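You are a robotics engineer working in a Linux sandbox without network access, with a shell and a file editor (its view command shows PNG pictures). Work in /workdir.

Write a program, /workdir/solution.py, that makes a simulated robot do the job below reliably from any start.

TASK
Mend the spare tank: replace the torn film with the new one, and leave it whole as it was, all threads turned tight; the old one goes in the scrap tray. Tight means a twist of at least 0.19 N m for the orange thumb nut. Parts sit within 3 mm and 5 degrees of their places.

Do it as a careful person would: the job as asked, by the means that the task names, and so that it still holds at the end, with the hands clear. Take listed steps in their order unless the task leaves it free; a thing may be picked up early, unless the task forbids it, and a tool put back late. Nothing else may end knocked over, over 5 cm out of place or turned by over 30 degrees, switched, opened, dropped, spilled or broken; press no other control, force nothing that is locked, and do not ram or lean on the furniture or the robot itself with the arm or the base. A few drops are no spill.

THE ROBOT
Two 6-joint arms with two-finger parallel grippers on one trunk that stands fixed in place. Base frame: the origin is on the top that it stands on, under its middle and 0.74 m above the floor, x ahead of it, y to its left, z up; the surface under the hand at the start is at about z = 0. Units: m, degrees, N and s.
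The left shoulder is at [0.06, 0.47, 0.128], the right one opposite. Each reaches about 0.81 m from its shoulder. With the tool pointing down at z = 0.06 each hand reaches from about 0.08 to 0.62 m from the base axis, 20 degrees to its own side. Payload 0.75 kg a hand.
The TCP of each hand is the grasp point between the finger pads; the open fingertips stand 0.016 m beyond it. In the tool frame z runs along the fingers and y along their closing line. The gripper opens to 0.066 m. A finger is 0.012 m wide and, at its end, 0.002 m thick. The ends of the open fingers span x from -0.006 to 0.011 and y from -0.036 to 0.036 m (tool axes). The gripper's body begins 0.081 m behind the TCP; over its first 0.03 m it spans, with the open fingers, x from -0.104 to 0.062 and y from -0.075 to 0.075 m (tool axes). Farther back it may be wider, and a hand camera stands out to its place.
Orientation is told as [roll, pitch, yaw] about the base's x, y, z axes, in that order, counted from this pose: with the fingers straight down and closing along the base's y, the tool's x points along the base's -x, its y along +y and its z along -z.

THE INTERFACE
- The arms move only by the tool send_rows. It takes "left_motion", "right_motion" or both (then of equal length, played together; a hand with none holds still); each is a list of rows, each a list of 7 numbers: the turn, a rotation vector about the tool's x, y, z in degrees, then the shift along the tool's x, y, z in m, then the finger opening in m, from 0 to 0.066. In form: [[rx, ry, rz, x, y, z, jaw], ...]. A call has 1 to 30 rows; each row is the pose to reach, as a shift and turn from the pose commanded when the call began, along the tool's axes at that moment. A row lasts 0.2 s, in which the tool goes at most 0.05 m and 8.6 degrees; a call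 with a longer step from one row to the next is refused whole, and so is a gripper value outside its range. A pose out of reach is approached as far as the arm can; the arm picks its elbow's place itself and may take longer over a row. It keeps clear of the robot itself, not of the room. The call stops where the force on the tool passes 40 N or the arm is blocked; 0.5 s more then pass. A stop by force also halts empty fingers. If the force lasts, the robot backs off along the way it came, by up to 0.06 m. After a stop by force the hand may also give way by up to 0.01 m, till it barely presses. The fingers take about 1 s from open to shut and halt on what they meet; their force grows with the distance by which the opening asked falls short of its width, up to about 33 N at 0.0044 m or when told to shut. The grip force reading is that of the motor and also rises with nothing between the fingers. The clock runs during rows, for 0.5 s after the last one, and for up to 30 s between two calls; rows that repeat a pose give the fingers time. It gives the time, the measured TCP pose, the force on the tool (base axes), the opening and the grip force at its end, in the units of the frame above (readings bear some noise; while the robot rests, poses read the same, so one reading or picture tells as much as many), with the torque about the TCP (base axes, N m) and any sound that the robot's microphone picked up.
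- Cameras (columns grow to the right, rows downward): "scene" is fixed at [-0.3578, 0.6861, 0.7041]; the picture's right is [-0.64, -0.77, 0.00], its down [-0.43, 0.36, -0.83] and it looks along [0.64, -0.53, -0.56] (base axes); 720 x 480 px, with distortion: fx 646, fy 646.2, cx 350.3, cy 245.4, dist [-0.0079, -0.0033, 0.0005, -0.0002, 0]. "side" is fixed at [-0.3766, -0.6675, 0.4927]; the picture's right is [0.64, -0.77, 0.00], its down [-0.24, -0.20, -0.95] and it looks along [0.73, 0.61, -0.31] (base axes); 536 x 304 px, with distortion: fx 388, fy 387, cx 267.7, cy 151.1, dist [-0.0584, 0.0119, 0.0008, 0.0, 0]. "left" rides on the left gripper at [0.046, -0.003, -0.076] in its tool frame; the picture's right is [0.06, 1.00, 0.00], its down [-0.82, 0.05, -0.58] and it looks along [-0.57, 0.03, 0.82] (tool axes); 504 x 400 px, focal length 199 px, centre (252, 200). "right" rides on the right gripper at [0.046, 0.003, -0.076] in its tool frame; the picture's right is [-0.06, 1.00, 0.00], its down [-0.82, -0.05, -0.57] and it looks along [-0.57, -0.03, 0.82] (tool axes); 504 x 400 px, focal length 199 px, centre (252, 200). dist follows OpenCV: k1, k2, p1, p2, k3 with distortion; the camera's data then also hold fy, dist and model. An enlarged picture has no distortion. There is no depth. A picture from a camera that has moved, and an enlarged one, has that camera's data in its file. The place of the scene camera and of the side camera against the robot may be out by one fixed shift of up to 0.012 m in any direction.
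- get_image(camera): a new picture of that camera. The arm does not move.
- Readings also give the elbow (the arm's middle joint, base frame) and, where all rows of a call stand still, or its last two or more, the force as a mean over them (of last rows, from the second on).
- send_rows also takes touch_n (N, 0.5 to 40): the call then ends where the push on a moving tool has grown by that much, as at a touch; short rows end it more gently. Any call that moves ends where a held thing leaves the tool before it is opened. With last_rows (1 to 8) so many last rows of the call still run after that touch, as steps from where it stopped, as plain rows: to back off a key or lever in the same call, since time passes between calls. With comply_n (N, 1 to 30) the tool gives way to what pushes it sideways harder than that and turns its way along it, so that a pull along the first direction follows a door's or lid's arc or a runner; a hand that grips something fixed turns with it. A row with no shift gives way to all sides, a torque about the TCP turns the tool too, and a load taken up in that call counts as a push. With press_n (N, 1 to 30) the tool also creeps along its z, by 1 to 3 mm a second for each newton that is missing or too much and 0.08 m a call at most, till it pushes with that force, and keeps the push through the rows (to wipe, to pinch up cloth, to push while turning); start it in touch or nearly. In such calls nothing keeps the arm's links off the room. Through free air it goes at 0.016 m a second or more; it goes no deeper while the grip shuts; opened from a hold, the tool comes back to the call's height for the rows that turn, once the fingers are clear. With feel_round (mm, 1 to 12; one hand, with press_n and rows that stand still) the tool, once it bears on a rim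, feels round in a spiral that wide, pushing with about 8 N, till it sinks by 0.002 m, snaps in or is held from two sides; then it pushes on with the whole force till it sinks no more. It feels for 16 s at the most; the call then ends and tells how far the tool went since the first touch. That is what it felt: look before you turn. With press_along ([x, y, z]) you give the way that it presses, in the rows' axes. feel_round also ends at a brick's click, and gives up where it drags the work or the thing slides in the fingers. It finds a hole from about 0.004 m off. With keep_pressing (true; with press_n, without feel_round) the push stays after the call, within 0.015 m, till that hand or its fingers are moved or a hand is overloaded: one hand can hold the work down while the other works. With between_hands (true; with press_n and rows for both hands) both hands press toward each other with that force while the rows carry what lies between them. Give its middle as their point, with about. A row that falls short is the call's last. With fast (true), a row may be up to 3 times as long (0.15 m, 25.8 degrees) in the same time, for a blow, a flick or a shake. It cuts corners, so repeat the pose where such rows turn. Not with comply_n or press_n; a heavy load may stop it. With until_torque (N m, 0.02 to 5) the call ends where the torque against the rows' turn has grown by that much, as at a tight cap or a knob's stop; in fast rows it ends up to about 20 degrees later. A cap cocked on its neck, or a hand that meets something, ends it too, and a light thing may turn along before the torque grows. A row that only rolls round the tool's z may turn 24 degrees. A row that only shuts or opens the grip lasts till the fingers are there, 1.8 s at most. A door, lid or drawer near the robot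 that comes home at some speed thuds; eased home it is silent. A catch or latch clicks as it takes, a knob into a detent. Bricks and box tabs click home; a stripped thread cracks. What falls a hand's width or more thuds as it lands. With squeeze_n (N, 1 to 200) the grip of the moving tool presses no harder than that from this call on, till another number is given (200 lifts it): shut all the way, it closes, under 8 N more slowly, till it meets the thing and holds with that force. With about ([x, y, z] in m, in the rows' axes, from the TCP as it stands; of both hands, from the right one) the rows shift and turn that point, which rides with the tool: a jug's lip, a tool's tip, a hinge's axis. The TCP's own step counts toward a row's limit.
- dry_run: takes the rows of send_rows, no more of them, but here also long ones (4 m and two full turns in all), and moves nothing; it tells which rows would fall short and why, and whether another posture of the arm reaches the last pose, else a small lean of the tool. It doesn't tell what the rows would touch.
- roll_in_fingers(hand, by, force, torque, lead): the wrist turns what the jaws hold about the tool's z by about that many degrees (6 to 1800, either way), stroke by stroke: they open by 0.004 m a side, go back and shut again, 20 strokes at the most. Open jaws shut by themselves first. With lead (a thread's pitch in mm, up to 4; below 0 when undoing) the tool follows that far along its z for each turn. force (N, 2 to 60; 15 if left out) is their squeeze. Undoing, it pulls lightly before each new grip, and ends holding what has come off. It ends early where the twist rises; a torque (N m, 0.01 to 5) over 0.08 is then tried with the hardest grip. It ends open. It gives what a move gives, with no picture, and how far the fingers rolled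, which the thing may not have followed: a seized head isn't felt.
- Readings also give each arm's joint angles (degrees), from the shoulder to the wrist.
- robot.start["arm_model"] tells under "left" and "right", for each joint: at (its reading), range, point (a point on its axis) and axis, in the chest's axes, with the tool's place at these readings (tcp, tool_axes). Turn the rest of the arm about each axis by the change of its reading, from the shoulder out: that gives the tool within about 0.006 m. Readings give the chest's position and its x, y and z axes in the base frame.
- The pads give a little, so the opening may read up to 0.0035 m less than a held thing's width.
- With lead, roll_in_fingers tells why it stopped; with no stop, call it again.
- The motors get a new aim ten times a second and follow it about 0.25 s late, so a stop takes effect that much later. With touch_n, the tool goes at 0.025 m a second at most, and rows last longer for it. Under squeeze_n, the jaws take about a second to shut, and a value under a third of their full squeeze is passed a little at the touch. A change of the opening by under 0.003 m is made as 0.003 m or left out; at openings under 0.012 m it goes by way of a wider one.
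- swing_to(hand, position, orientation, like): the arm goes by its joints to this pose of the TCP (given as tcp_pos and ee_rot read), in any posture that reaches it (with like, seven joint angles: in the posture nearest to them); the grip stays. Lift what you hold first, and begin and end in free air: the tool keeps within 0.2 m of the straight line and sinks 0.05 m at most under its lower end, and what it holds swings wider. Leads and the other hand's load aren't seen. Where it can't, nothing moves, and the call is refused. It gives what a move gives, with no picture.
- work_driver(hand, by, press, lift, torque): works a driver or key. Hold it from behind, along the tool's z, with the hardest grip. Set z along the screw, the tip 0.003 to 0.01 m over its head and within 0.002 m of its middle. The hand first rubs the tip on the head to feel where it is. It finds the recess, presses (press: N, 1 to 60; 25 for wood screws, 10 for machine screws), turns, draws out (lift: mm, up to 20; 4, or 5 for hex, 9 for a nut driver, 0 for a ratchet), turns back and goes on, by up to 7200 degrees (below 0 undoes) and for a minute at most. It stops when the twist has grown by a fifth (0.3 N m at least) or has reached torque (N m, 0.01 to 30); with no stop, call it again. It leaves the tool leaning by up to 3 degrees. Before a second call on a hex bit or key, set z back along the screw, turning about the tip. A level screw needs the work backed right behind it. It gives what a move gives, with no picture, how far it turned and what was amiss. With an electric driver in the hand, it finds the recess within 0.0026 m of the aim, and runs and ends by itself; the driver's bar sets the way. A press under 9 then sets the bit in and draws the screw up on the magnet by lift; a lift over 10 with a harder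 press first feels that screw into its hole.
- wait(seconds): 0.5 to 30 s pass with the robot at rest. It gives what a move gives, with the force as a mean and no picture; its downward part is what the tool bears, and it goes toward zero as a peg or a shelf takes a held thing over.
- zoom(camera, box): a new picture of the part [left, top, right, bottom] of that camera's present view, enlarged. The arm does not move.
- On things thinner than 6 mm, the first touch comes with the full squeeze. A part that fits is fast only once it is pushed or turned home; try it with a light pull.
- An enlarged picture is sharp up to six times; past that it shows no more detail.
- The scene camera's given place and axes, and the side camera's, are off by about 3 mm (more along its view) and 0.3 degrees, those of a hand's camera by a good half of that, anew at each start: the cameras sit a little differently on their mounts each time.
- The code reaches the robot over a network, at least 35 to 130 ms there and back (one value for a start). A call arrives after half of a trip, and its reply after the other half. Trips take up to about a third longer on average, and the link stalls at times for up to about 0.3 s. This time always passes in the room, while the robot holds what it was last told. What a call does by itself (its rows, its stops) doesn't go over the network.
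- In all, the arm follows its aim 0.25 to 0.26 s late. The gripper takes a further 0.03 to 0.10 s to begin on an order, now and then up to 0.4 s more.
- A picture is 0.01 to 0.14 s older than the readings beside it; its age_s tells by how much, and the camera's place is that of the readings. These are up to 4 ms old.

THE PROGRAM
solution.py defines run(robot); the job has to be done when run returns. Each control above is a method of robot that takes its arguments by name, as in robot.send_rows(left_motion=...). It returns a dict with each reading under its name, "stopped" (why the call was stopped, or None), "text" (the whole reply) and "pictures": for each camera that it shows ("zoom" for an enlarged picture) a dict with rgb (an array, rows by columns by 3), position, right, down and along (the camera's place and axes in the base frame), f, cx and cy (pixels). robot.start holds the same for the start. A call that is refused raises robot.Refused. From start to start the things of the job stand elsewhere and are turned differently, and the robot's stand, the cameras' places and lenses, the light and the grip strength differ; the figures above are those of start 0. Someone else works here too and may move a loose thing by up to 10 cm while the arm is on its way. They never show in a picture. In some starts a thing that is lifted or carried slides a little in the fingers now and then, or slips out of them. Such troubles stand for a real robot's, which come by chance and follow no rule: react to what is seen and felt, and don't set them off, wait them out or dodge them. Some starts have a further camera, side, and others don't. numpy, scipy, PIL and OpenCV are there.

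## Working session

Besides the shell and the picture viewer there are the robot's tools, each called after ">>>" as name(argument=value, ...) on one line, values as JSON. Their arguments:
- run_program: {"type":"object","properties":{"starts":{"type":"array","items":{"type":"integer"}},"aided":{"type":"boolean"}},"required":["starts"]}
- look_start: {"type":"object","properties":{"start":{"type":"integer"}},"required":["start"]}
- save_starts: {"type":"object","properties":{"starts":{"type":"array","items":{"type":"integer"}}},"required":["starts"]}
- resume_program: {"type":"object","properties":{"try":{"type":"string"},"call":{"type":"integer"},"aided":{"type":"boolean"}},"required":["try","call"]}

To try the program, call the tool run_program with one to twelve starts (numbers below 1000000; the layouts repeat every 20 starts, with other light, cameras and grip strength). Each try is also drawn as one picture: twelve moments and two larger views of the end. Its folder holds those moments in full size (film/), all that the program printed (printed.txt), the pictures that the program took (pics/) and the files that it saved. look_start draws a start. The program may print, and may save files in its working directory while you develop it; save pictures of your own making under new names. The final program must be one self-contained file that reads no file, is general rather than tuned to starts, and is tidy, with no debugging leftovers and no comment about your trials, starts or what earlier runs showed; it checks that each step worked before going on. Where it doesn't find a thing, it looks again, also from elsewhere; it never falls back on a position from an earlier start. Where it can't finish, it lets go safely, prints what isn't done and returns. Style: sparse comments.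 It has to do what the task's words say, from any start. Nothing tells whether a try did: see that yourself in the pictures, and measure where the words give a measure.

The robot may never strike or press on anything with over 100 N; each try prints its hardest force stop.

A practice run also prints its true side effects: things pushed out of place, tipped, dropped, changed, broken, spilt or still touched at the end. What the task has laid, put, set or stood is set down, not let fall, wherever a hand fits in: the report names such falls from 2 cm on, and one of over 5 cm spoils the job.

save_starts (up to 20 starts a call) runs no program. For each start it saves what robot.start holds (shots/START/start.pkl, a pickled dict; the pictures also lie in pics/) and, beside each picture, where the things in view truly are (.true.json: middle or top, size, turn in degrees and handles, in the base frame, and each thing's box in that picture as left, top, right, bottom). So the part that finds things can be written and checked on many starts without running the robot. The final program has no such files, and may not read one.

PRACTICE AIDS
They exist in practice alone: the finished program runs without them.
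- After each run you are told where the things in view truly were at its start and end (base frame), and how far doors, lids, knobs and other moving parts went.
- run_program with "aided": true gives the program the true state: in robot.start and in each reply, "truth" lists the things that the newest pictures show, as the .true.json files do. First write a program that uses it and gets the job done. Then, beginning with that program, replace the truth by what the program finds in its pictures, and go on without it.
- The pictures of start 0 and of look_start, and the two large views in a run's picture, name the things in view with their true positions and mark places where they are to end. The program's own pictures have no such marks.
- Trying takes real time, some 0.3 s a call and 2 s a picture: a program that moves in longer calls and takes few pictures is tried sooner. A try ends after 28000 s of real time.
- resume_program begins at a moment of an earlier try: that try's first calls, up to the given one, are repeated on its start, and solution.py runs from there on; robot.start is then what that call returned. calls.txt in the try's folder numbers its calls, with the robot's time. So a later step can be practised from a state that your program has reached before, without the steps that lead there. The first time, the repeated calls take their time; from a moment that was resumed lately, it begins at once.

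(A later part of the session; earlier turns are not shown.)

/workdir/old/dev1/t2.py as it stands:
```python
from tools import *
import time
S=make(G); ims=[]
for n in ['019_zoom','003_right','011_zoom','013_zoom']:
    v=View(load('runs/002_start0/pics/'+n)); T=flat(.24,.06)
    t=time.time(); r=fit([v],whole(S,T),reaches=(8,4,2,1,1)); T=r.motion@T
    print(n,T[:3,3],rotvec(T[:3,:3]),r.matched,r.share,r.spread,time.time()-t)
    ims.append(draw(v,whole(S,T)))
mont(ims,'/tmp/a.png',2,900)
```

```bash
cd /workdir; cat dev/vision.py
```

```text
"""Mend the spare tank: nuts off, rim and gasket aside, torn film to scrap, then rebuild with the new film."""
import cv2
import numpy as np
from scipy.linalg import block_diag
from scipy.spatial.transform import Rotation

# ---------------------------------------------------------------- poses


def pose(position=(0, 0, 0), rotation=np.eye(3)):
    T = np.eye(4)
    T[:3, :3] = rotation
    T[:3, 3] = position
    return T


def turn(x=0.0, y=0.0, z=0.0):
    return Rotation.from_euler('xyz', [x, y, z], degrees=True).as_matrix()


def flat(x, y, z=0.0, yaw=0.0):
    return pose((x, y, z), turn(z=yaw))


def inv(T):
    return pose(-T[:3, :3].T @ T[:3, 3], T[:3, :3].T)


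def apply(T, points):
    return np.asarray(points, float) @ T[:3, :3].T + T[:3, 3]


def rotvec(R):
    return Rotation.from_matrix(R).as_rotvec(degrees=True)


def rotmat(v):
    return Rotation.from_rotvec(v, degrees=True).as_matrix()


def yaw_of(T):
    return float(np.degrees(np.arctan2(T[1, 0] - T[0, 1], T[0, 0] + T[1, 1])))


def tilt_of(T):
    return float(np.degrees(np.arccos(np.clip(T[2, 2], -1, 1))))


def wrap(angle, period=360.0):
    return (angle + period / 2) % period - period / 2


def norm(v):
    return float(np.linalg.norm(v))


def unit(v):
    return v / (np.linalg.norm(v, axis=-1, keepdims=True) + 1e-12)


# ---------------------------------------------------------------- pictures

OTHER, ORANGE, RED, YELLOW, GREEN, WHITE, BLACK, GREY, TABLE, SHEET, STEEL = range(11)


def ramp(x, lo, hi):
    return np.clip((x - lo) / (hi - lo), 0, 1)


def colour_scores(rgb):
    """Membership (0 to 1) of RGB values in each colour class, along a new last axis."""
    shape = rgb.shape[:-1]
    hsv = cv2.cvtColor(rgb.reshape(-1, 1, 3).astype(np.float32), cv2.COLOR_RGB2HSV).reshape(*shape, 3)
    h, s, v = hsv[..., 0], hsv[..., 1], hsv[..., 2]

    def hue(centre, full, none):
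        return ramp(np.abs(wrap(h - centre)), none, full)

    out = np.zeros(shape + (11,), np.float32)
    out[..., ORANGE] = hue(22, 9, 15) * ramp(s, 0.45, 0.6) * ramp(v, 45, 70)
    out[..., RED] = hue(-3, 10, 17) * ramp(s, 0.35, 0.5) * ramp(v, 35, 55)
    out[..., YELLOW] = hue(51, 11, 19) * ramp(s, 0.4, 0.55) * ramp(v, 35, 55)
    out[..., GREEN] = hue(132, 28, 42) * ramp(s, 0.25, 0.4) * ramp(v, 25, 45)
    out[..., WHITE] = ramp(s, 0.3, 0.2) * ramp(v, 70, 105)
    out[..., BLACK] = ramp(v, 100, 70) * ramp(s * v, 38, 22)
    out[..., GREY] = ramp(s, 0.32, 0.22) * ramp(v, 45, 65)
    out[..., TABLE] = hue(210, 16, 28) * ramp(s, 0.2, 0.3) * ramp(v, 40, 60)
    out[..., SHEET] = ramp(s, 0.4, 0.28) * ramp(v, 60, 90)
    return out


class View:
    """One picture with its camera; `hidden` marks the pixels that the robot's own fingers cover."""

    def __init__(self, picture):
        self.rgb = np.asarray(picture['rgb'])[..., :3].astype(np.float32)
        self.f, self.centre = picture['f'], np.array([picture['cx'], picture['cy']]) - 0.5
        if picture.get('dist') is not None:
            K = np.array([[self.f, 0, self.centre[0]], [0, picture.get('fy', self.f), self.centre[1]], [0, 0, 1]])
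            square = K.copy()
            square[1, 1] = self.f
            self.rgb = cv2.undistort(self.rgb, K, np.array(picture['dist'], float), None, square)
        self.eye = np.array(picture['position'], float)
        self.axes = Rotation.from_matrix([picture['right'], picture['down'], picture['along']]).as_matrix()
        self.size = np.array(self.rgb.shape[1::-1])
        self.hidden = np.zeros(self.rgb.shape[:2], np.uint8)
        self.smooth = cv2.GaussianBlur(self.rgb, (0, 0), 0.6)

    def move(self, motion):
        self.eye, self.axes = apply(motion, self.eye), self.axes @ motion[:3, :3].T

    def project(self, points):
        q = (np.asarray(points, float) - self.eye) @ self.axes.T
        return q[..., :2] / np.maximum(q[..., 2:], 1e-4) * self.f + self.centre

    def depth(self, points):
        return (np.asarray(points, float) - self.eye) @ self.axes[2]

    def rays(self, pixels):
        q = (np.asarray(pixels, float) - self.centre) / self.f
        return q @ self.axes[:2] + self.axes[2]

    def on_level(self, pixels, z):
        d = self.rays(pixels)
        return self.eye + d * ((z - self.eye[2]) / np.minimum(d[..., 2:], -1e-3))

    def shows(self, pixels, margin=0.0):
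        ok = np.all((pixels >= margin) & (pixels <= self.size - 1 - margin), axis=-1)
        ij = np.clip(np.round(pixels), 0, self.size - 1).astype(int)
        return ok & (self.hidden[ij[..., 1], ij[..., 0]] == 0)

    def sample(self, pixels):
        grid = pixels.reshape(len(pixels), -1, 2).astype(np.float32)
        out = cv2.remap(self.smooth, grid, None, cv2.INTER_LINEAR, borderMode=cv2.BORDER_REPLICATE)
        return out.reshape(pixels.shape[:-1] + (3,))

    def colour_at(self, points, colour):
        """How far each point of a grid shows in that colour; 0 where the point is out of sight."""
        pixels = self.project(points)
        return colour_scores(self.sample(pixels))[..., colour] * (self.shows(pixels) & (self.depth(points) > 0.02))


# ---------------------------------------------------------------- shapes


class Shape:
    """A rigid part made of coloured boxes and upright cylinders (sizes in mm), with points along its edges.

    An edge point holds its place, its direction, the way to the axis of its rounding, a radius and a colour.
    """

    def __init__(self):
        self.boxes, self.cylinders, self.edges = [], [], np.zeros((0, 11))

    def line(self, a, b, colour, inset=(0, 0, 0), radius=0.0, spacing=0.002):
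        n = max(2, int(norm(b - a) / spacing))
        points = a + (b - a) * ((np.arange(n) + 0.5) / n)[:, None]
        self.edges = np.vstack([self.edges, np.c_[points, np.tile([*unit(b - a), *inset, radius, colour], (n, 1))]])

    def box(self, xs, ys, zs, colour, rounding=0.0, spacing=0.002):
        ends = np.sort([xs, ys, zs], axis=1).T / 1000.0
        self.boxes.append([*ends.ravel(), colour])
        for axis, i, j in np.ndindex(3, 2, 2):
            (a, b), inset = ends.copy(), np.zeros(3)
            for other, k in (((axis + 1) % 3, i), ((axis + 2) % 3, j)):
                a[other] = b[other] = ends[k, other]
                inset[other] = (1 - 2 * k) * rounding / 1000
            self.line(a, b, colour, inset, spacing=spacing)
        return self

    def frame(self, outer, inner, zs, colour):
        for s in (-1, 1):
            self.box((s * inner[0], s * outer[0]), (-outer[1], outer[1]), zs, colour)
            self.box((-inner[0], inner[0]), (s * inner[1], s * outer[1]), zs, colour)
        return self

    def cylinder(self, x, y, r, zs, colour):
        x, y, r, z0, z1 = np.array([x, y, r, *zs]) / 1000.0
        self.cylinders.append([x, y, r, z0, z1, colour])
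        a = np.linspace(0, 2 * np.pi, max(24, int(4000 * r)), endpoint=False)
        for z, side in ((z0, -1), (z1, 1)):
            rows = np.broadcast_arrays(x + r * np.cos(a), y + r * np.sin(a), z, -np.sin(a), np.cos(a), *[0] * 5, colour)
            self.edges = np.vstack([self.edges, np.transpose(rows)])
            self.line(np.array([x, y, z0]), np.array([x, y, z1]), colour, radius=side * r, spacing=0.0015)
        return self

    def cast(self, eye, rays):
        """Depth and colour at which each ray first meets the shape, in the shape's own axes."""
        rays = np.where(np.abs(rays) < 1e-9, 1e-9, rays)
        depths, colours = [], []
        for box in self.boxes:
            a, b = (box[:3] - eye) / rays, (box[3:6] - eye) / rays
            near, far = np.minimum(a, b).max(1), np.maximum(a, b).min(1)
            depths.append(np.where((near < far) & (near > 0), near, np.inf))
            colours.append(box[6])
        for x, y, r, z0, z1, colour in self.cylinders:
            o = eye[:2] - (x, y)
            qa, qb = (rays[:, :2] ** 2).sum(1), rays[:, :2] @ o
            root = np.sqrt(np.maximum(qb ** 2 - qa * (o @ o - r * r), 0))
            a, b = (z0 - eye[2]) / rays[:, 2], (z1 - eye[2]) / rays[:, 2]
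            near = np.maximum((-qb - root) / qa, np.minimum(a, b))
            far = np.minimum((-qb + root) / qa, np.maximum(a, b))
            depths.append(np.where((near < far) & (near > 0), near, np.inf))
            colours.append(colour)
        depths = np.array(depths)
        return depths.min(0), np.array(colours, int)[depths.argmin(0)]


class Part:
    """A shape with its pose, and the doubt in that pose (mm and degrees) as a covariance."""

    def __init__(self, name, shape, T, doubt=(0.01,) * 6):
        self.name, self.shape = name, shape
        self.set(T, doubt)

    def set(self, T, doubt):
        self.T, self.cov = T, np.diag(np.square(doubt, dtype=float))

    def loosen(self, doubt):
        self.cov = self.cov + np.diag(np.square(doubt))


def cast(eye, rays, bodies):
    """Depth and colour of the first of the (shape, pose) bodies along each ray."""
    depth, colour = np.full(len(rays), np.inf), np.full(len(rays), OTHER)
    for shape, T in bodies:
        d, c = shape.cast(apply(inv(T), eye), rays @ T[:3, :3])
        first = d < depth
        depth[first], colour[first] = d[first], c[first]
    return depth, colour


def outline(view, bodies):
    """Edge points that should show as a change of colour: place, normal, colour inside and outside, and body."""
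    rows = np.vstack([np.c_[apply(T, s.edges[:, :3]), s.edges[:, 3:6] @ T[:3, :3].T, s.edges[:, 6:9] @ T[:3, :3].T,
                            s.edges[:, 9:], [i] * len(s.edges)] for i, (s, T) in enumerate(bodies)])
    rows = rows[(view.depth(rows[:, :3]) > 0.02) & view.shows(view.project(rows[:, :3]), 3)]
    inset, own, owner = rows[:, 6:9], rows[:, 10].astype(int), rows[:, 11].astype(int)
    across = unit(np.cross(rows[:, 3:6], rows[:, :3] - view.eye))
    points = rows[:, :3] + rows[:, 9:10] * across
    pixels, depth = view.project(points), view.depth(points)
    along = view.project(points + 1e-4 * rows[:, 3:6]) - pixels
    normals = unit(along[:, ::-1] * (1, -1))
    (da, ca), (db, cb) = (cast(view.eye, view.rays(pixels + s * 0.1 * normals), bodies) for s in (-1, 1))
    slack = 0.001 + depth / view.f
    a_is_own = (ca == own) & (np.abs(da - depth) < slack) & (db > depth - slack)
    b_is_own = (cb == own) & (np.abs(db - depth) < slack) & (da > depth - slack)
    keep = (ca != cb) & (a_is_own | b_is_own) & (np.linalg.norm(along, axis=1) > 0.3e-4 * view.f / depth)
    for s, colour in ((-1, ca), (1, cb)):
        keep[keep] = cast(view.eye, view.rays((pixels + s * 1.5 * normals)[keep]), bodies)[1] == colour[keep]
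    points += inset - across * (np.sign((across * inset).sum(1)) * np.linalg.norm(inset, axis=1) / 2 ** 0.5)[:, None]
    beyond = np.where(b_is_own, ca, cb)
    # Steel mirrors its surroundings, so its edge is where the colour behind it ends.
    steel = own == STEEL
    normals[b_is_own != steel] *= -1
    inside = np.where(steel, np.where(beyond == OTHER, TABLE, beyond), own)
    outside = np.where(steel | (beyond == STEEL), OTHER, beyond)
    return points[keep], normals[keep], inside[keep], outside[keep], owner[keep]


def find_edges(view, points, normals, inside, outside, reach):
    """Search along each normal for the expected change of colour; gives the pixels found and their quality."""
    pixels = view.project(points)
    steps = np.arange(-reach - 3, reach + 3.01, 0.5)
    line = pixels[:, None] + steps[None, :, None] * normals[:, None]
    side = normals[:, None, ::-1] * (1, -1)
    profile = (view.sample(line) + view.sample(line + side) + view.sample(line - side)) / 3
    scores = colour_scores(profile)
    n = np.arange(len(points))
    own, beyond = scores[n, :, inside], scores[n, :, outside]
    beyond[outside == OTHER] = 1.0
    strength = np.linalg.norm(profile[:, 7:-3] - profile[:, 3:-7], axis=2)
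    colours = np.maximum(own[:, :-10], own[:, 2:-8]) * (1 - np.minimum(own[:, 10:], own[:, 8:-2]))
    colours *= (0.4 + 0.6 * beyond[:, 10:]) * view.shows(line[:, 5:-5])
    peak = np.zeros(strength.shape, bool)
    peak[:, 1:-1] = (strength[:, 1:-1] >= strength[:, :-2]) & (strength[:, 1:-1] > strength[:, 2:])
    quality = colours * ramp(strength, 5, 30) * peak
    offsets = steps[5:-5]
    best = np.clip((quality * np.exp(-0.5 * (offsets / reach) ** 2)).argmax(1), 1, len(offsets) - 2)
    a, b, c = strength[n, best - 1], strength[n, best], strength[n, best + 1]
    shift = offsets[best] + 0.5 * np.clip(0.5 * (a - c) / np.minimum(a - 2 * b + c, -1e-6), -0.5, 0.5)
    return pixels + shift[:, None] * normals, quality[n, best]


def search(view, parts, sought, span, step, yaws=(0.0,)):
    """The level motion, from a grid, that best lays the outline of the sought parts on the picture."""
    points, normals, inside, _, owner = outline(view, [(p.shape, p.T) for p in parts])
    pick = np.flatnonzero(np.array([p in sought for p in parts])[owner] & (inside != TABLE))
    if len(pick) < 6:
        return np.eye(4)
    pick = pick[::1 + len(pick) // 400]
    points, normals, inside = points[pick], normals[pick], inside[pick]
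    grid = np.arange(-round(span / step), round(span / step) + 1) * step
    about = points.mean(0)
    turns = [pose(about) @ flat(0, 0, 0, yaw) @ pose(-about) for yaw in yaws]
    motions = np.array([pose((x, y, 0)) @ T for T in turns for x in grid for y in grid])
    gap = max(1.0, step * view.f / np.median(view.depth(points)))
    maps = cv2.GaussianBlur(colour_scores(view.smooth), (0, 0), gap)
    pixels = view.project(np.einsum('mij,nj->mni', motions[:, :3, :3], points) + motions[:, None, :3, 3])
    a, b = (np.clip(np.round(pixels + s * gap * normals), 0, view.size - 1).astype(int) for s in (-1, 1))
    change = maps[a[..., 1], a[..., 0], inside] - maps[b[..., 1], b[..., 0], inside]
    total = (change * view.shows(pixels) * np.where(inside >= BLACK, 0.3, 1.0)).sum(1)
    total *= 1 - 0.05 * np.linalg.norm(motions[:, :3, :3] @ about + motions[:, :3, 3] - about, axis=1) / span
    return motions[total.argmax()] if total.max() > 0 else np.eye(4)


class Fit:
    """Lays the edges of the parts on pictures from one place, moving each part as far as its doubt allows.

    With an arm, its camera may be off as well. `reaches` are the search distances in mm, round by round;
    `first` gives some parts, or under the arm all that it does not hold, a motion to begin with.
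    """

    def __init__(self, views, parts, reaches=(4, 2, 1, 1), arm=None, first=None, edges=outline):
        self.views, self.parts, self.arm = views, list(parts), arm
        self.movers = self.parts + [arm] * bool(arm)
        self.held = [bool(arm) and p is arm.held for p in self.movers]
        self.pivots = np.array([(arm if held else p).T[:3, 3] for p, held in zip(self.movers, self.held)])
        self.x = np.zeros((len(self.movers), 6))
        for i, mover in enumerate(self.movers):
            M = (first or {}).get(mover, np.eye(4))
            self.x[i] = *(apply(M, self.pivots[i]) - self.pivots[i]) * 1000, *rotvec(M[:3, :3])
        self.prior = block_diag(*[np.linalg.inv(p.cov) for p in self.movers])
        for reach in reaches:
            found = [self.match(view, reach, edges) for view in views]
            for step in range(5):
                self.improve(found, 0.6 ** (step + 1))

    def motion(self, i):
        R = rotmat(self.x[i, 3:])
        return pose(self.pivots[i] + self.x[i, :3] / 1000 - R @ self.pivots[i], R)

    def apparent(self, i):
        return self.motion(-1) @ self.motion(i) if self.arm and not self.held[i] else self.motion(i)

    def match(self, view, reach, edges):
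        motions = [self.apparent(i) for i in range(len(self.parts))]
        points, normals, inside, outside, owner = edges(view, [(p.shape, M @ p.T) for p, M in zip(self.parts, motions)])
        found = []
        for i in np.unique(owner):
            own = owner == i
            scale = view.f / 1000 / np.median(view.depth(points[own]))
            pixels = round(float(np.clip(reach * scale, 2, 60)))
            seen, quality = find_edges(view, points[own], normals[own], inside[own], outside[own], pixels)
            found.append((i, apply(inv(motions[i]), points[own]), normals[own], seen, quality, pixels, scale))
        return found

    def improve(self, found, tightness):
        self.H, g = self.prior.copy(), -self.prior @ self.x.ravel()
        self.matched, self.expected = np.zeros((2, len(self.parts)), int)
        for view, matches in zip(self.views, found):
            for i, points, normals, seen, quality, pixels, scale in matches:
                P = apply(self.apparent(i), points)
                now = view.project(P)
                error = ((seen - now) * normals).sum(1)
                lean = (normals * (now - view.centre)).sum(1, keepdims=True) / view.f
                slope = (normals @ view.axes[:2] - lean * view.axes[2]) * (view.f / view.depth(P))[:, None]
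                movers = [i] + [len(self.parts)] * (bool(self.arm) and not self.held[i])
                levers = [P - self.pivots[k] - self.x[k, :3] / 1000 for k in movers]
                J = np.hstack([np.c_[slope / 1000, np.radians(np.cross(lever, slope))] for lever in levers])
                noise = max(0.6, 0.12 * scale, pixels * tightness)
                weight = quality * (quality > 0.25) / (1 + (error / noise) ** 2) ** 2 / (2.5 * noise) ** 2
                columns = (6 * np.array(movers)[:, None] + np.arange(6)).ravel()
                self.H[np.ix_(columns, columns)] += J.T @ (J * weight[:, None])
                g[columns] += J.T @ (weight * error)
                self.matched[i] += ((quality > 0.25) & (np.abs(error) < max(1.0, 0.4 * scale))).sum()
                self.expected[i] += len(P)
        self.x += np.linalg.solve(self.H, g).reshape(-1, 6)

    def count(self, *parts):
        return sum(self.matched[self.parts.index(p)] for p in parts)

    def share(self, *parts):
        """The share of these parts' edges that lie where the pictures show them."""
        return self.count(*parts) / max(1, sum(self.expected[self.parts.index(p)] for p in parts))

    def accept(self):
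        back = inv(self.motion(-1)) if self.arm else np.eye(4)
        cov = np.linalg.inv(self.H)
        for i, mover in enumerate(self.movers):
            mover.cov = cov[6 * i:6 * i + 6, 6 * i:6 * i + 6]
            if mover is self.arm:
                mover.correct(back)
            elif self.held[i]:
                self.arm.hold = inv(self.arm.T) @ self.motion(i) @ mover.T
            else:
                mover.T = self.motion(i) @ mover.T
        for view in self.views:
            view.move(back)


CELL = 0.003


def level_grid(centre, half, z):
    xs, ys = (c + CELL * np.arange(-round(h / CELL), round(h / CELL) + 1) for c, h in zip(centre, half))
    return np.stack(np.broadcast_arrays(xs[None, :], ys[:, None], z), axis=-1)


def spot(view, bodies, colours, near=(0.2, 0.0), within=(0.45, 0.75), z=0.0, yaws=range(-90, 90, 5), keep=3):
    """The likeliest places of a level group of bodies, by their coloured faces: [(score, pose), ...]."""
    half = 0.025 + max(np.linalg.norm(apply(T, shape.edges[:, :3])[:, :2], axis=1).max() for shape, T in bodies)
    plan, eye = level_grid((0, 0), (half, half), 0.0), np.array([0, 0, 10.0])
    depth, colour = (a.reshape(plan.shape[:2]) for a in cast(eye, plan.reshape(-1, 3) - eye, bodies))
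    middle, total = (len(plan) - 1) / 2, 0.0
    for c in colours:
        mask = np.float32(colour == c)
        ring = cv2.dilate(mask, np.ones((11, 11))) - cv2.dilate(mask, np.ones((3, 3)))
        kernel = mask / mask.sum() - ring / ring.sum()
        grid = level_grid(near, np.add(within, half), z + eye[2] * (1 - np.median(depth[colour == c])))
        image = view.colour_at(grid, c).astype(np.float32)
        turned = (cv2.warpAffine(kernel, cv2.getRotationMatrix2D((middle, middle), -yaw, 1), mask.shape) for yaw in yaws)
        total = total + np.array([cv2.filter2D(image, -1, k, borderType=cv2.BORDER_CONSTANT) for k in turned])
    best = total.max(0) / len(colours) * np.all(np.abs(grid[..., :2] - near) <= within, axis=-1)
    found = []
    for _ in range(keep):
        at = np.unravel_index(best.argmax(), best.shape)
        found.append((float(best[at]), flat(*grid[at][:2], z, yaws[total[:, at[0], at[1]].argmax()])))
        best[np.linalg.norm(grid - grid[at], axis=-1) < 0.02] = 0
    return found
```

```bash
cd /workdir; cat dev/parts.py dev/hand.py dev/arm.py
```

```text
# ---------------------------------------------------------------- the things (mm; x across the tank, y along it)

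G = dict(ox=56, oy=83, ix=41, iy=68, tw=15, t0=4, t1=16, tr=1.5, nr=13.3, nz=5, sz=7, s0=1, s1=17, s2=17, sx=26, sy=51, sr=1.0, hr=3.0, ht=47.3, hr2=2.2, cr=6, shz=2)
STUDS = np.array([[sx * 0.0485, sy * 0.0755, 0.0] for sx in (-1, 1) for sy in (-1, 1)])


def make(G):
    OUTER, INNER = (G['ox'], G['oy']), (G['ix'], G['iy'])
    def film(colour):
        shape = Shape().frame(OUTER, INNER, (0, 4), colour)
        shape.box((-INNER[0], INNER[0]), (-INNER[1], INNER[1]), (G['shz'] - .5, G['shz']), SHEET)
        for s in (-1, 1):
            shape.box((-G['tw'], G['tw']), (s * (83 + G['t0']), s * (83 + G['t1'])), (0, 20), colour, G['tr'])
            shape.box((-G['tw'], G['tw']), (s * 83, s * (84 + G['t0'])), (0, 4), colour)
        return shape
    gasket = Shape().frame(OUTER, INNER, (0, 3), RED)
    for s in (-1, 1):
        gasket.box((s * (56 + G['t0']), s * (56 + G['t1'])), (-G['tw'], G['tw']), (0, 18), RED, G['tr'])
        gasket.box((s * 56, s * (57 + G['t0'])), (-G['tw'], G['tw']), (0, 3), RED)
    rim = Shape().frame(OUTER, INNER, (0, 20), BLACK)
    nut = Shape().cylinder(0, 0, G['nr'], (G['nz'], 15), ORANGE).cylinder(0, 0, G['cr'], (0, G['nz']), ORANGE)
    stops = Shape()
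    plate = Shape().frame(OUTER, INNER, (7.99, 8), STEEL)
    for sx in (-1, 1):
        for sy in (-1, 1):
            stops.box((sx * G['sx'], sx * (56 + G['s1'])), (sy * (83 + G['s0']), sy * (83 + G['s2'])), (0, G['sz']), WHITE, G['sr'])
            stops.box((sx * (56 + G['s0']), sx * (56 + G['s1'])), (sy * G['sy'], sy * (84 + G['s0'])), (0, G['sz']), WHITE, G['sr'])
            plate.cylinder(sx * 48.5, sy * 75.5, G['hr'], (8, G['ht']), STEEL)
            plate.cylinder(sx * 48.5, sy * 75.5, G['hr2'], (G['ht'], 48), STEEL)
    return dict(old=film(YELLOW), new=film(GREEN), gasket=gasket, rim=rim, nut=nut, stops=stops, plate=plate)


# ---------------------------------------------------------------- the fingers as their camera sees them

DOWN = np.diag([-1.0, 1.0, -1.0])
# Outline of one shut finger in the tool frame: the tip's two corners, then round the blade and its knuckle.
FINGER = np.array([[8.4, -0.1, 15.5], [-1.9, -0.2, 15.5], [-26.6, 6.8, -51.7], [-38, 12, -63], [-12, 2, -75],
                   [11, 39, -69], [29, 22, -54], [31, 18, -52], [19.2, 22.2, -35.5]]) / 1000


def finger(T, opening, side):
    return apply(T, (FINGER + (0, opening / 2, 0)) * (1, side, 1))


def hide_fingers(view, T, opening):
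    for side in (-1, 1):
        polygon = np.clip(view.project(finger(T, opening, side)), -2e4, 2e4)
        cv2.fillPoly(view.hidden, [np.round(polygon).astype(np.int32)], 1)
    grow = 2 * round(view.f / 90) + 1
    view.hidden = cv2.dilate(view.hidden, np.ones((grow, grow), np.uint8))


def finger_edges(view, bodies):
    opening, T = bodies[0]
    points, normals = [], []
    for side in (-1, 1):
        corners = finger(T, opening, side)
        middle = view.project(0.35 * (corners[0] + corners[1]) + 0.15 * (corners[2] + corners[-1]))
        for a, b, start, end in ((0, 1, 0.15, 0.85), (1, 2, 0.03, 0.45), (0, -1, 0.03, 0.4)):
            line = corners[a] + (corners[b] - corners[a]) * np.linspace(start, end, 30)[:, None]
            first, last = view.project(line[[0, -1]])
            normal = unit(last - first)[::-1] * (1, -1)
            points += list(line)
            normals += [normal * np.sign(normal @ (first - middle))] * len(line)
    seen = view.shows(view.project(points), 4)
    return np.array(points)[seen], np.array(normals)[seen], *(np.full(seen.sum(), v) for v in (BLACK, OTHER, 0))


# ---------------------------------------------------------------- the arms

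JOINTS = [0, 1, 3, 4, 5, 6]
WIDE = 0.066
DEAD_BAND = np.array([0.3, 0.66, 0.36, 0.1, 0.03, 0.24])
SCATTER = np.array([0.08, 0.09, 0.12, 0.11, 0.16, 0.11])


class Chain:
    """An arm's kinematics in the base frame; joint angles in degrees."""

    def __init__(self, model, chest):
        self.at = np.array(model['at'])[JOINTS]
        self.range = np.array(model['range'])[JOINTS]
        self.points = apply(chest, np.array(model['point'])[JOINTS])
        self.axes = unit(np.array(model['axis'])[JOINTS]) @ chest[:3, :3].T
        self.tool = chest @ pose(model['tcp'], Rotation.from_matrix(np.array(model['tool_axes']).T).as_matrix())

    def forward(self, q):
        T, axes, points = np.eye(4), [], []
        for R, axis, point in zip(rotmat(self.axes * (q - self.at)[:, None]), self.axes, self.points):
            axes.append(T[:3, :3] @ axis)
            points.append(apply(T, point))
            T = T @ pose(point - R @ point, R)
        T = T @ self.tool
        return T, np.c_[np.cross(axes, T[:3, 3] - np.array(points)) * np.pi / 180, axes].T

    def inverse(self, goal, q):
        q = np.array(q, float)
        for _ in range(40):
            T, J = self.forward(q)
            error = np.r_[goal[:3, 3] - T[:3, 3], rotvec(goal[:3, :3] @ T[:3, :3].T)]
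            step = np.linalg.lstsq(J, error, rcond=None)[0]
            q += step / max(1.0, np.abs(step).max() / 15)
            if np.abs(step).max() < 1e-3:
                break
        return q


def between(A, B, step, angle):
    """Poses from A (left out) to B, no farther apart than step and angle; the yaw goes the way the wrist can."""
    spin = tool_yaw(B) - tool_yaw(A)
    lean = rotvec(A[:3, :3].T @ turn(z=-spin) @ B[:3, :3])
    shift = B[:3, 3] - A[:3, 3]
    n = max(1, int(np.ceil(max(norm(shift) / step, (abs(spin) + norm(lean)) / angle))))
    return [pose(A[:3, 3] + shift * t, turn(z=spin * t) @ A[:3, :3] @ rotmat(lean * t)) for t in np.arange(1, n + 1) / n]


def tool_yaw(T):
    return yaw_of(T[:3, :3] @ DOWN)


def down(x, y, z, yaw=0.0):
    return pose((x, y, z), turn(z=yaw) @ DOWN)


class Arm:
    """One arm. Each joint trails its command by a dead band, which every motion here takes up first."""

    def __init__(self, robot, side):
        self.robot, self.side = robot, side
        start = robot.start
        chest = pose(start['chest position'], Rotation.from_matrix(np.array(start['chest axes']).T).as_matrix())
        self.chain = Chain(start['arm_model'][side], chest)
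        self.bias, self.shift = np.eye(3), np.zeros(3)
        self.read(start)
        self.anchor(np.zeros(6))
        self.jaw = min(self.opening, WIDE)
        s = 1 if side == 'right' else -1
        axes = np.array([[-0.0595 * s, 0.9982, 0], [-0.8165, -0.0487 * s, -0.575], [-0.574, -0.034 * s, 0.818]])
        self.mount = pose((0.046, 0.003 * s, -0.076), Rotation.from_matrix(axes.T).as_matrix())

    def read(self, reply):
        self.reply = reply
        self.raw = pose(reply[self.side + '_tcp_pos'], turn(*reply[self.side + '_ee_rot']) @ DOWN)
        self.q = self.chain.inverse(self.raw, np.array(reply[self.side + '_joint angles'])[JOINTS])
        self.opening = reply[self.side + '_opening']
        self.force = np.array(reply[self.side + '_ft_force'])
        return reply

    @property
    def T(self):
        """Where the tool is: its readings, with the offset that its camera last found."""
        return pose(self.raw[:3, 3] + self.shift, self.bias @ self.raw[:3, :3])

    def correct(self, motion):
        T = motion @ self.T
        self.bias, self.shift = T[:3, :3] @ self.raw[:3, :3].T, T[:3, 3] - self.raw[:3, 3]

    def anchor(self, slack):
        """Take up from the readings after a call that left the commanded pose unknown."""
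        self.aim = self.q + slack
        self.sag, self.doubt = np.zeros(6), np.full(6, 0.2)

    def send(self, rows, **options):
        rows = [[float(v) for v in row] for row in rows]
        self.jaw = rows[-1][6]
        return self.read(self.robot.send_rows(**{self.side + '_motion': rows}, **options))['stopped']

    def follow(self, path, jaw=None, **options):
        """Go through the poses, one a row; gives why the motion was stopped, or None."""
        jaw = self.jaw if jaw is None else np.clip(jaw, 0, WIDE)
        for first in range(0, len(path), 30):
            origin = inv(self.chain.forward(self.aim)[0])
            q, last, aim, way, rows = self.q, self.q.copy(), self.aim.copy(), np.zeros(6), []
            travel = self.q.copy()
            for T in path[first:first + 30]:
                q = self.chain.inverse(pose(T[:3, 3] - self.shift, self.bias.T @ T[:3, :3]), q)
                moves = np.abs(q - last) > 0.03
                way[moves], last[moves] = np.sign(q - last)[moves], q[moves]
                aim = np.where(way != 0, q + way * DEAD_BAND + self.sag, aim)
                row = origin @ self.chain.forward(aim)[0]
                rows.append([*rotvec(row[:3, :3]), *row[:3, 3], jaw])
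            stopped = self.send(rows, **options)
            if stopped:
                self.anchor(way * DEAD_BAND)
                return stopped
            self.aim = aim
            self.doubt += 0.002 + 0.0005 * np.abs(q - travel).max()
            gain = (way != 0) * self.doubt / (self.doubt + SCATTER ** 2)
            self.sag += gain * np.clip(q - self.q, -1.5, 1.5)
            self.doubt *= 1 - gain
        return None

    def move(self, goal, jaw=None, step=0.03, **options):
        path = between(self.T, goal, step, 5.5)
        if len(path) < 3:
            path = between(self.T, goal, max(self.miss(goal)[0], 1e-6) / 2.9, 5.5)
        return self.follow(path, jaw, **options)

    def miss(self, goal, point=(0, 0, 0)):
        return norm(apply(goal, point) - apply(self.T, point)), norm(rotvec(goal[:3, :3].T @ self.T[:3, :3]))

    def settle(self, goal, within=0.0005, jaw=None, tries=5, step=0.03):
        """Move through free air until the readings agree with the goal."""
        for _ in range(tries):
            stopped = self.move(goal, jaw, step)
            distance, angle = self.miss(goal)
            if stopped or (distance < within and angle < 400 * within):
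                return not stopped
        return False

    def grip(self, jaw, **options):
        return self.send([[0, 0, 0, 0, 0, 0, jaw]] * 2, **options)

    def spin(self, steps, **options):
        """Wrist turns about the tool's z, each with its opening: [(degrees, opening), ...]."""
        rows, at, jaw = [], 0.0, self.jaw
        for by, opening in steps:
            if opening != jaw:
                rows.append([0, 0, at, 0, 0, 0, opening])
            n = int(np.ceil(abs(by) / 23.5))
            rows += [[0, 0, at + by * (k + 1) / n, 0, 0, 0, opening] for k in range(n)]
            at, jaw = at + by, opening
        before = self.q[5]
        sense = np.sign(self.chain.forward(self.q)[1][3:, 5] @ self.raw[:3, 2])
        stopped = self.send(rows, **options)
        self.aim[5] += self.q[5] - before if stopped else sense * at
        return stopped

    def roll(self, by, **options):
        self.read(self.robot.roll_in_fingers(hand=self.side, by=by, **options))
        self.anchor(np.zeros(6))
        self.jaw = self.opening
        return self.reply

    def picture(self, box=None):
        if box is None:
            view = View(self.robot.get_image(camera=self.side)['pictures'][self.side])
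        else:
            view = View(self.robot.zoom(camera=self.side, box=[int(v) for v in box])['pictures']['zoom'])
        camera = self.T @ self.mount
        view.eye, view.axes = camera[:3, 3], camera[:3, :3].T
        return view

    def look(self, box=None):
        view = self.picture(box)
        hide_fingers(view, self.T, self.opening)
        return view

    def calibrate(self):
        """Find how the camera sits on its mount, from the open fingertips in its picture."""
        view = self.picture((140, 110, 364, 288))
        result = fit([view], [(self.opening, self.T)], reaches=(5, 3, 1, 1), sure_of=(3, 3, 3, 0.2, 0.2, 0.2),
                     edges=finger_edges)
        if result.share > 0.8:
            self.mount = inv(self.T) @ inv(result.motion) @ self.T @ self.mount
        return result.share > 0.8
```

```bash
cd /workdir; cat dev/debug.py dev/tools.py dev/t2.py
```

```text
# ======== development hooks ========
import pickle, os, time, traceback
np.set_printoptions(precision=4, suppress=True, linewidth=170)
_LOG = []
_state = dict(n=0, fits=0, t=0)
def L(*a):
    with open('log.txt', 'a') as f: print('[%d %.0fs]' % (_state['n'], _state['t']), *a, file=f)
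def P6(T): return '(%.1f %.1f %.1f | %.2f %.2f %.2f)' % (*(T[:3, 3] * 1000), *Rotation.from_matrix(T[:3, :3] if T[2, 2] > 0 else T[:3, :3] @ DOWN).as_euler('xyz', degrees=True))
def draw(view, bodies, others=(), s=1.5, edges=None):
    im = cv2.resize(np.clip(view.rgb * 1.2, 0, 255).astype(np.uint8)[..., ::-1], None, fx=s, fy=s, interpolation=cv2.INTER_CUBIC)
    cs, _ = cv2.findContours(cv2.resize(view.hidden, None, fx=s, fy=s, interpolation=cv2.INTER_NEAREST), cv2.RETR_LIST, cv2.CHAIN_APPROX_NONE)
    cv2.drawContours(im, cs, -1, (255, 255, 0), 1)
    if not bodies: return im
    P, N, a, b = (edges or outline)(view, bodies, list(others))
    if len(P) == 0: return im
    px = view.project(P); seen, q = find_edges(view, P, N, a, b, 2)
    for p, e, qq in zip(px, seen, q):
        cv2.circle(im, tuple(((p + .5) * s * 16 - 8).astype(int)), 14, (0, 255, 0) if qq > .25 and norm(p - e) < 1 else (255, 0, 255), -1, cv2.LINE_AA, 4)
    return im
_fit = fit
def fit(views, bodies, others=(), **kw):
    r = _fit(views, bodies, others, **kw)
    _state['fits'] += 1
    import inspect
    who = '<'.join(f.function for f in inspect.stack()[1:4])
    name = 'f%03d_%04d' % (_state['fits'], _state['n'])
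    L('fit', name, who, 'pose', P6(r.motion @ bodies[0][1]), 'n', r.matched, 'share %.2f' % r.share, 'sd', r.spread.round(2))
    if DRAW:
        ims = [draw(v, [(s, r.motion @ T) for s, T in bodies], others, edges=kw.get('edges')) for v in views]
        h = max(i.shape[0] for i in ims)
        cv2.imwrite(name + '.jpg', np.hstack([cv2.copyMakeBorder(i, 0, h - i.shape[0], 0, 0, cv2.BORDER_CONSTANT) for i in ims]))
    return r
DRAW = False
def _enc(o):
    out = {k: v for k, v in o.items() if k != 'pictures'}
    out['pictures'] = {c: dict(p, rgb=cv2.imencode('.png', p['rgb'])[1]) for c, p in o.get('pictures', {}).items()}
    return out
def _dec(o):
    return dict(o, pictures={c: dict(p, rgb=cv2.imdecode(p['rgb'], 1)) for c, p in o['pictures'].items()})
class _Spy:
    def __init__(self, robot):
        self._r = robot; self.start = robot.start; self.Refused = robot.Refused; self._old = []
        if RESUME:
            old, start = pickle.load(open('/workdir/runs/%s/log.pkl' % RESUME[0], 'rb'))
            self._old = old[:RESUME[1]]; self.start = _dec(start)
    def __getattr__(self, name):
        def call(**kw):
            global DRAW
            _state['n'] += 1
            DRAW = _state['n'] >= len(self._old) or DRAW_ALL
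            if _state['n'] <= len(self._old):
                oname, okw, o = self._old[_state['n'] - 1]
                assert oname == name and ('left_motion' in kw) == ('left_motion' in okw), ('replay diverged', _state['n'], name, oname)
                o = _dec(o); kw = okw
            else:
                try: o = getattr(self._r, name)(**kw)
                except self._r.Refused as e:
                    L('REFUSED', name, str(e)[:300], kw); raise
            _state['t'] = o.get('time_s', _state['t']); _state['truth'] = o.get('truth', _state.get('truth'))
            _LOG.append((name, kw, _enc(o)))
            if name in ('get_image', 'zoom'): return o
            side = kw.get('hand') or ('left' if 'left_motion' in kw else 'right')
            extra = [l for l in o['text'].split('\n') if not l.startswith(('left', 'right', 'chest', 'time_s'))]
            opts = {k: v for k, v in kw.items() if not k.endswith('_motion') and k != 'hand'}
            if side + '_tcp_pos' in o:
                L(name[:4], side[0], len(kw.get(side + '_motion', [])), opts or '', (np.array(o[side + '_tcp_pos']) * 1000).round(1), o[side + '_ee_rot'], 'F', o[side + '_ft_force'], 'Tz', o[side + '_wrist_torque'][2], 'op %.1f' % (o[side + '_opening'] * 1000), o[side + '_grip_force'], o['stopped'] or '', ' | '.join(extra))
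            else: L(name, o['text'][:300])
            return o
        return call
def truth(name): return [t for t in _state['truth'] if t['name'] == name]
def ptruth(*names):
    for n in names: L('TRUTH', n, [(t['centre'], t['yaw'], t['tilt']) for t in truth(n)])
_run = run
def run(robot):
    spy = _Spy(robot)
    _state['truth'] = spy.start.get('truth')
    t0 = time.time()
    try: _run(spy)
    except Exception:
        L(traceback.format_exc()); raise
    finally:
        L('real time %.0f, cpu %.0f' % (time.time() - t0, time.process_time()))
        pickle.dump((_LOG, _enc(spy.start)), open('log.pkl', 'wb'))
DRAW_ALL = False
import json,sys,os,glob,pickle
sys.path.insert(0,'/workdir/dev')
for _f in('vision','parts','hand'): exec(open('/workdir/dev/%s.py'%_f).read())
from mont import mont
np.set_printoptions(precision=3,suppress=True,linewidth=170)
def P6(T): return '(%.1f %.1f %.1f | %.2f %.2f %.2f)' % (*(T[:3, 3] * 1000), *Rotation.from_matrix(T[:3, :3] if T[2, 2] > 0 else T[:3, :3] @ DOWN).as_euler('xyz', degrees=True))
def draw(view,parts,s=2,edges=outline):
    im=cv2.resize(np.clip(view.rgb*1.2,0,255).astype(np.uint8)[...,::-1],None,fx=s,fy=s,interpolation=cv2.INTER_CUBIC)
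    cs,_=cv2.findContours(cv2.resize(view.hidden,None,fx=s,fy=s,interpolation=cv2.INTER_NEAREST),cv2.RETR_LIST,cv2.CHAIN_APPROX_NONE)
    cv2.drawContours(im,cs,-1,(255,255,0),1)
    if not parts: return im
    P,N,a,b,o=edges(view,[(p.shape,p.T) for p in parts])
    if len(P)==0: return im
    px=view.project(P); tol=max(1,.4e-3*view.f/np.median(view.depth(P))); seen,q=find_edges(view,P,N,a,b,round(2*tol))
    for p,e,qq in zip(px,seen,q):
        cv2.circle(im,tuple(((p+.5)*s*16-8).astype(int)),20,(0,255,0) if qq>.25 and norm(p-e)<tol else (255,0,255),-1,cv2.LINE_AA,4)
    return im
MOUNT={'right':pose([.046,.003,-.076],Rotation.from_matrix(np.array([[-.0595,.9982,0],[-.8165,-.0487,-.575],[-.574,-.034,.818]]).T).as_matrix()),
'left':pose([.046,-.003,-.076],Rotation.from_matrix(np.array([[.0595,.9982,0],[-.8165,.0487,-.575],[-.574,.034,.818]]).T).as_matrix())}
def tcp(o,side): return pose(o[side+'_tcp_pos'],turn(*o[side+'_ee_rot'])@DOWN)
def hview(pic,T,mount,opening=None):
    v=View(pic); C=T@mount; v.eye=C[:3,3]; v.axes=C[:3,:3].T
    if opening is not None: hide_fingers(v,T,opening)
    return v
class Cam:
    held=None
    def __init__(s,T,doubt): s.T=T; s.cov=np.diag(np.square(doubt,dtype=float))
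    def correct(s,M): s.T=M@s.T
def truths(i):
    T={}
    for f in glob.glob(f'/workdir/shots/{i}/pics/*.true.json'):
        d=json.load(open(f)); d=d if isinstance(d,list) else d.get('things',d)
        for t in d: T.setdefault(t['name'],t)
    return T
class Run:
    def __init__(s,name): s.log,s.start=pickle.load(open('/workdir/runs/%s/log.pkl'%name,'rb'))
    def view(s,n):
        name,kw,o=s.log[n-1]; p=list(o['pictures'].values())[0]; p=dict(p,rgb=cv2.imdecode(p['rgb'],1)); side=kw['camera']
        if side not in('left','right'): return View(p),None
        r=[e[2] for e in s.log[:n] if side+'_tcp_pos' in e[2]][-1]; T=tcp(r,side)
        return hview(p,T,MOUNT[side],r[side+'_opening']),T
from tools import *
from collections import defaultdict
R=Run('008_start0')
T0=flat(.24,.06)
G.update(eval(sys.argv[1]))
def world(S,names):
    d=dict(plate=0,old=.008,gasket=.012,rim=.015)
    return [Part('stops',S['stops'],T0)]+[Part(n,S[n],T0@flat(0,0,d[n]),(.8,.8,.05,.03,.03,.5)) for n in names]
sets=[([155],'plate old gasket rim'),([161],'plate old gasket rim'),([191],'plate old gasket'),([195],'plate old gasket'),([219],'plate old'),([223],'plate old'),([246],'plate'),([248,249],'plate'),([251],'plate'),([252],'plate')]
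S=make(G); acc=defaultdict(list); data=[]
for ns,names in sets:
    vs=[R.view(n)[0] for n in ns]; T=R.view(ns[0])[1]
    cam=Cam(T0 if T is None else T,(8,8,8,.4,.4,.4) if T is None else (5,5,5,3,3,3)); parts=world(S,names.split())
    M=search(vs[0],parts,parts,.018,.002,range(-6,7,2))
    f=Fit(vs[:1],parts,(5,3,2,1),cam,{cam:M}); f.views=vs; f.accept(); cam.cov=np.diag([4,4,4,1,1,1.]); parts=world(S,names.split())
    f=Fit(vs,parts,(2,1,1),cam); f.accept(); data.append((vs,parts))
    print(ns,f.matched,f.expected,[P6(inv(T0)@p.T) for p in parts[1:2]],None if T is None else (rotvec(cam.T[:3,:3]@T[:3,:3].T),(cam.T-T)[:3,3]*1000))
    for v in vs:
        P,N,a,b,o=outline(v,[(p.shape,p.T) for p in parts]); sc=v.f/1000/v.depth(P)
        seen,q=find_edges(v,P,N,a,b,max(2,round(2*np.median(sc)))); e=((seen-v.project(P))*N).sum(1)/sc
        for p,ee,qq,oo,s in zip(P,e,q,o,sc):
            if oo==0 and qq>.4 and s>1.2:
                x,y,z=np.abs(apply(inv(T0),p))*1000
                k='outx' if x>71 and 52<y<97 else 'outy' if y>98 and 30<x<70 else 'endx' if x<30 and 85<y<97 else 'endy' if y<52 and 58<x<70 else None
                if k: acc[k,'top' if z>3 else 'bottom'].append(ee)
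for k in sorted(acc): print(k,len(acc[k]),np.percentile(acc[k],[25,50,75]))
mont([draw(v,parts) for vs,parts in data for v in vs][5:11],'/tmp/m.png',3,660)
```

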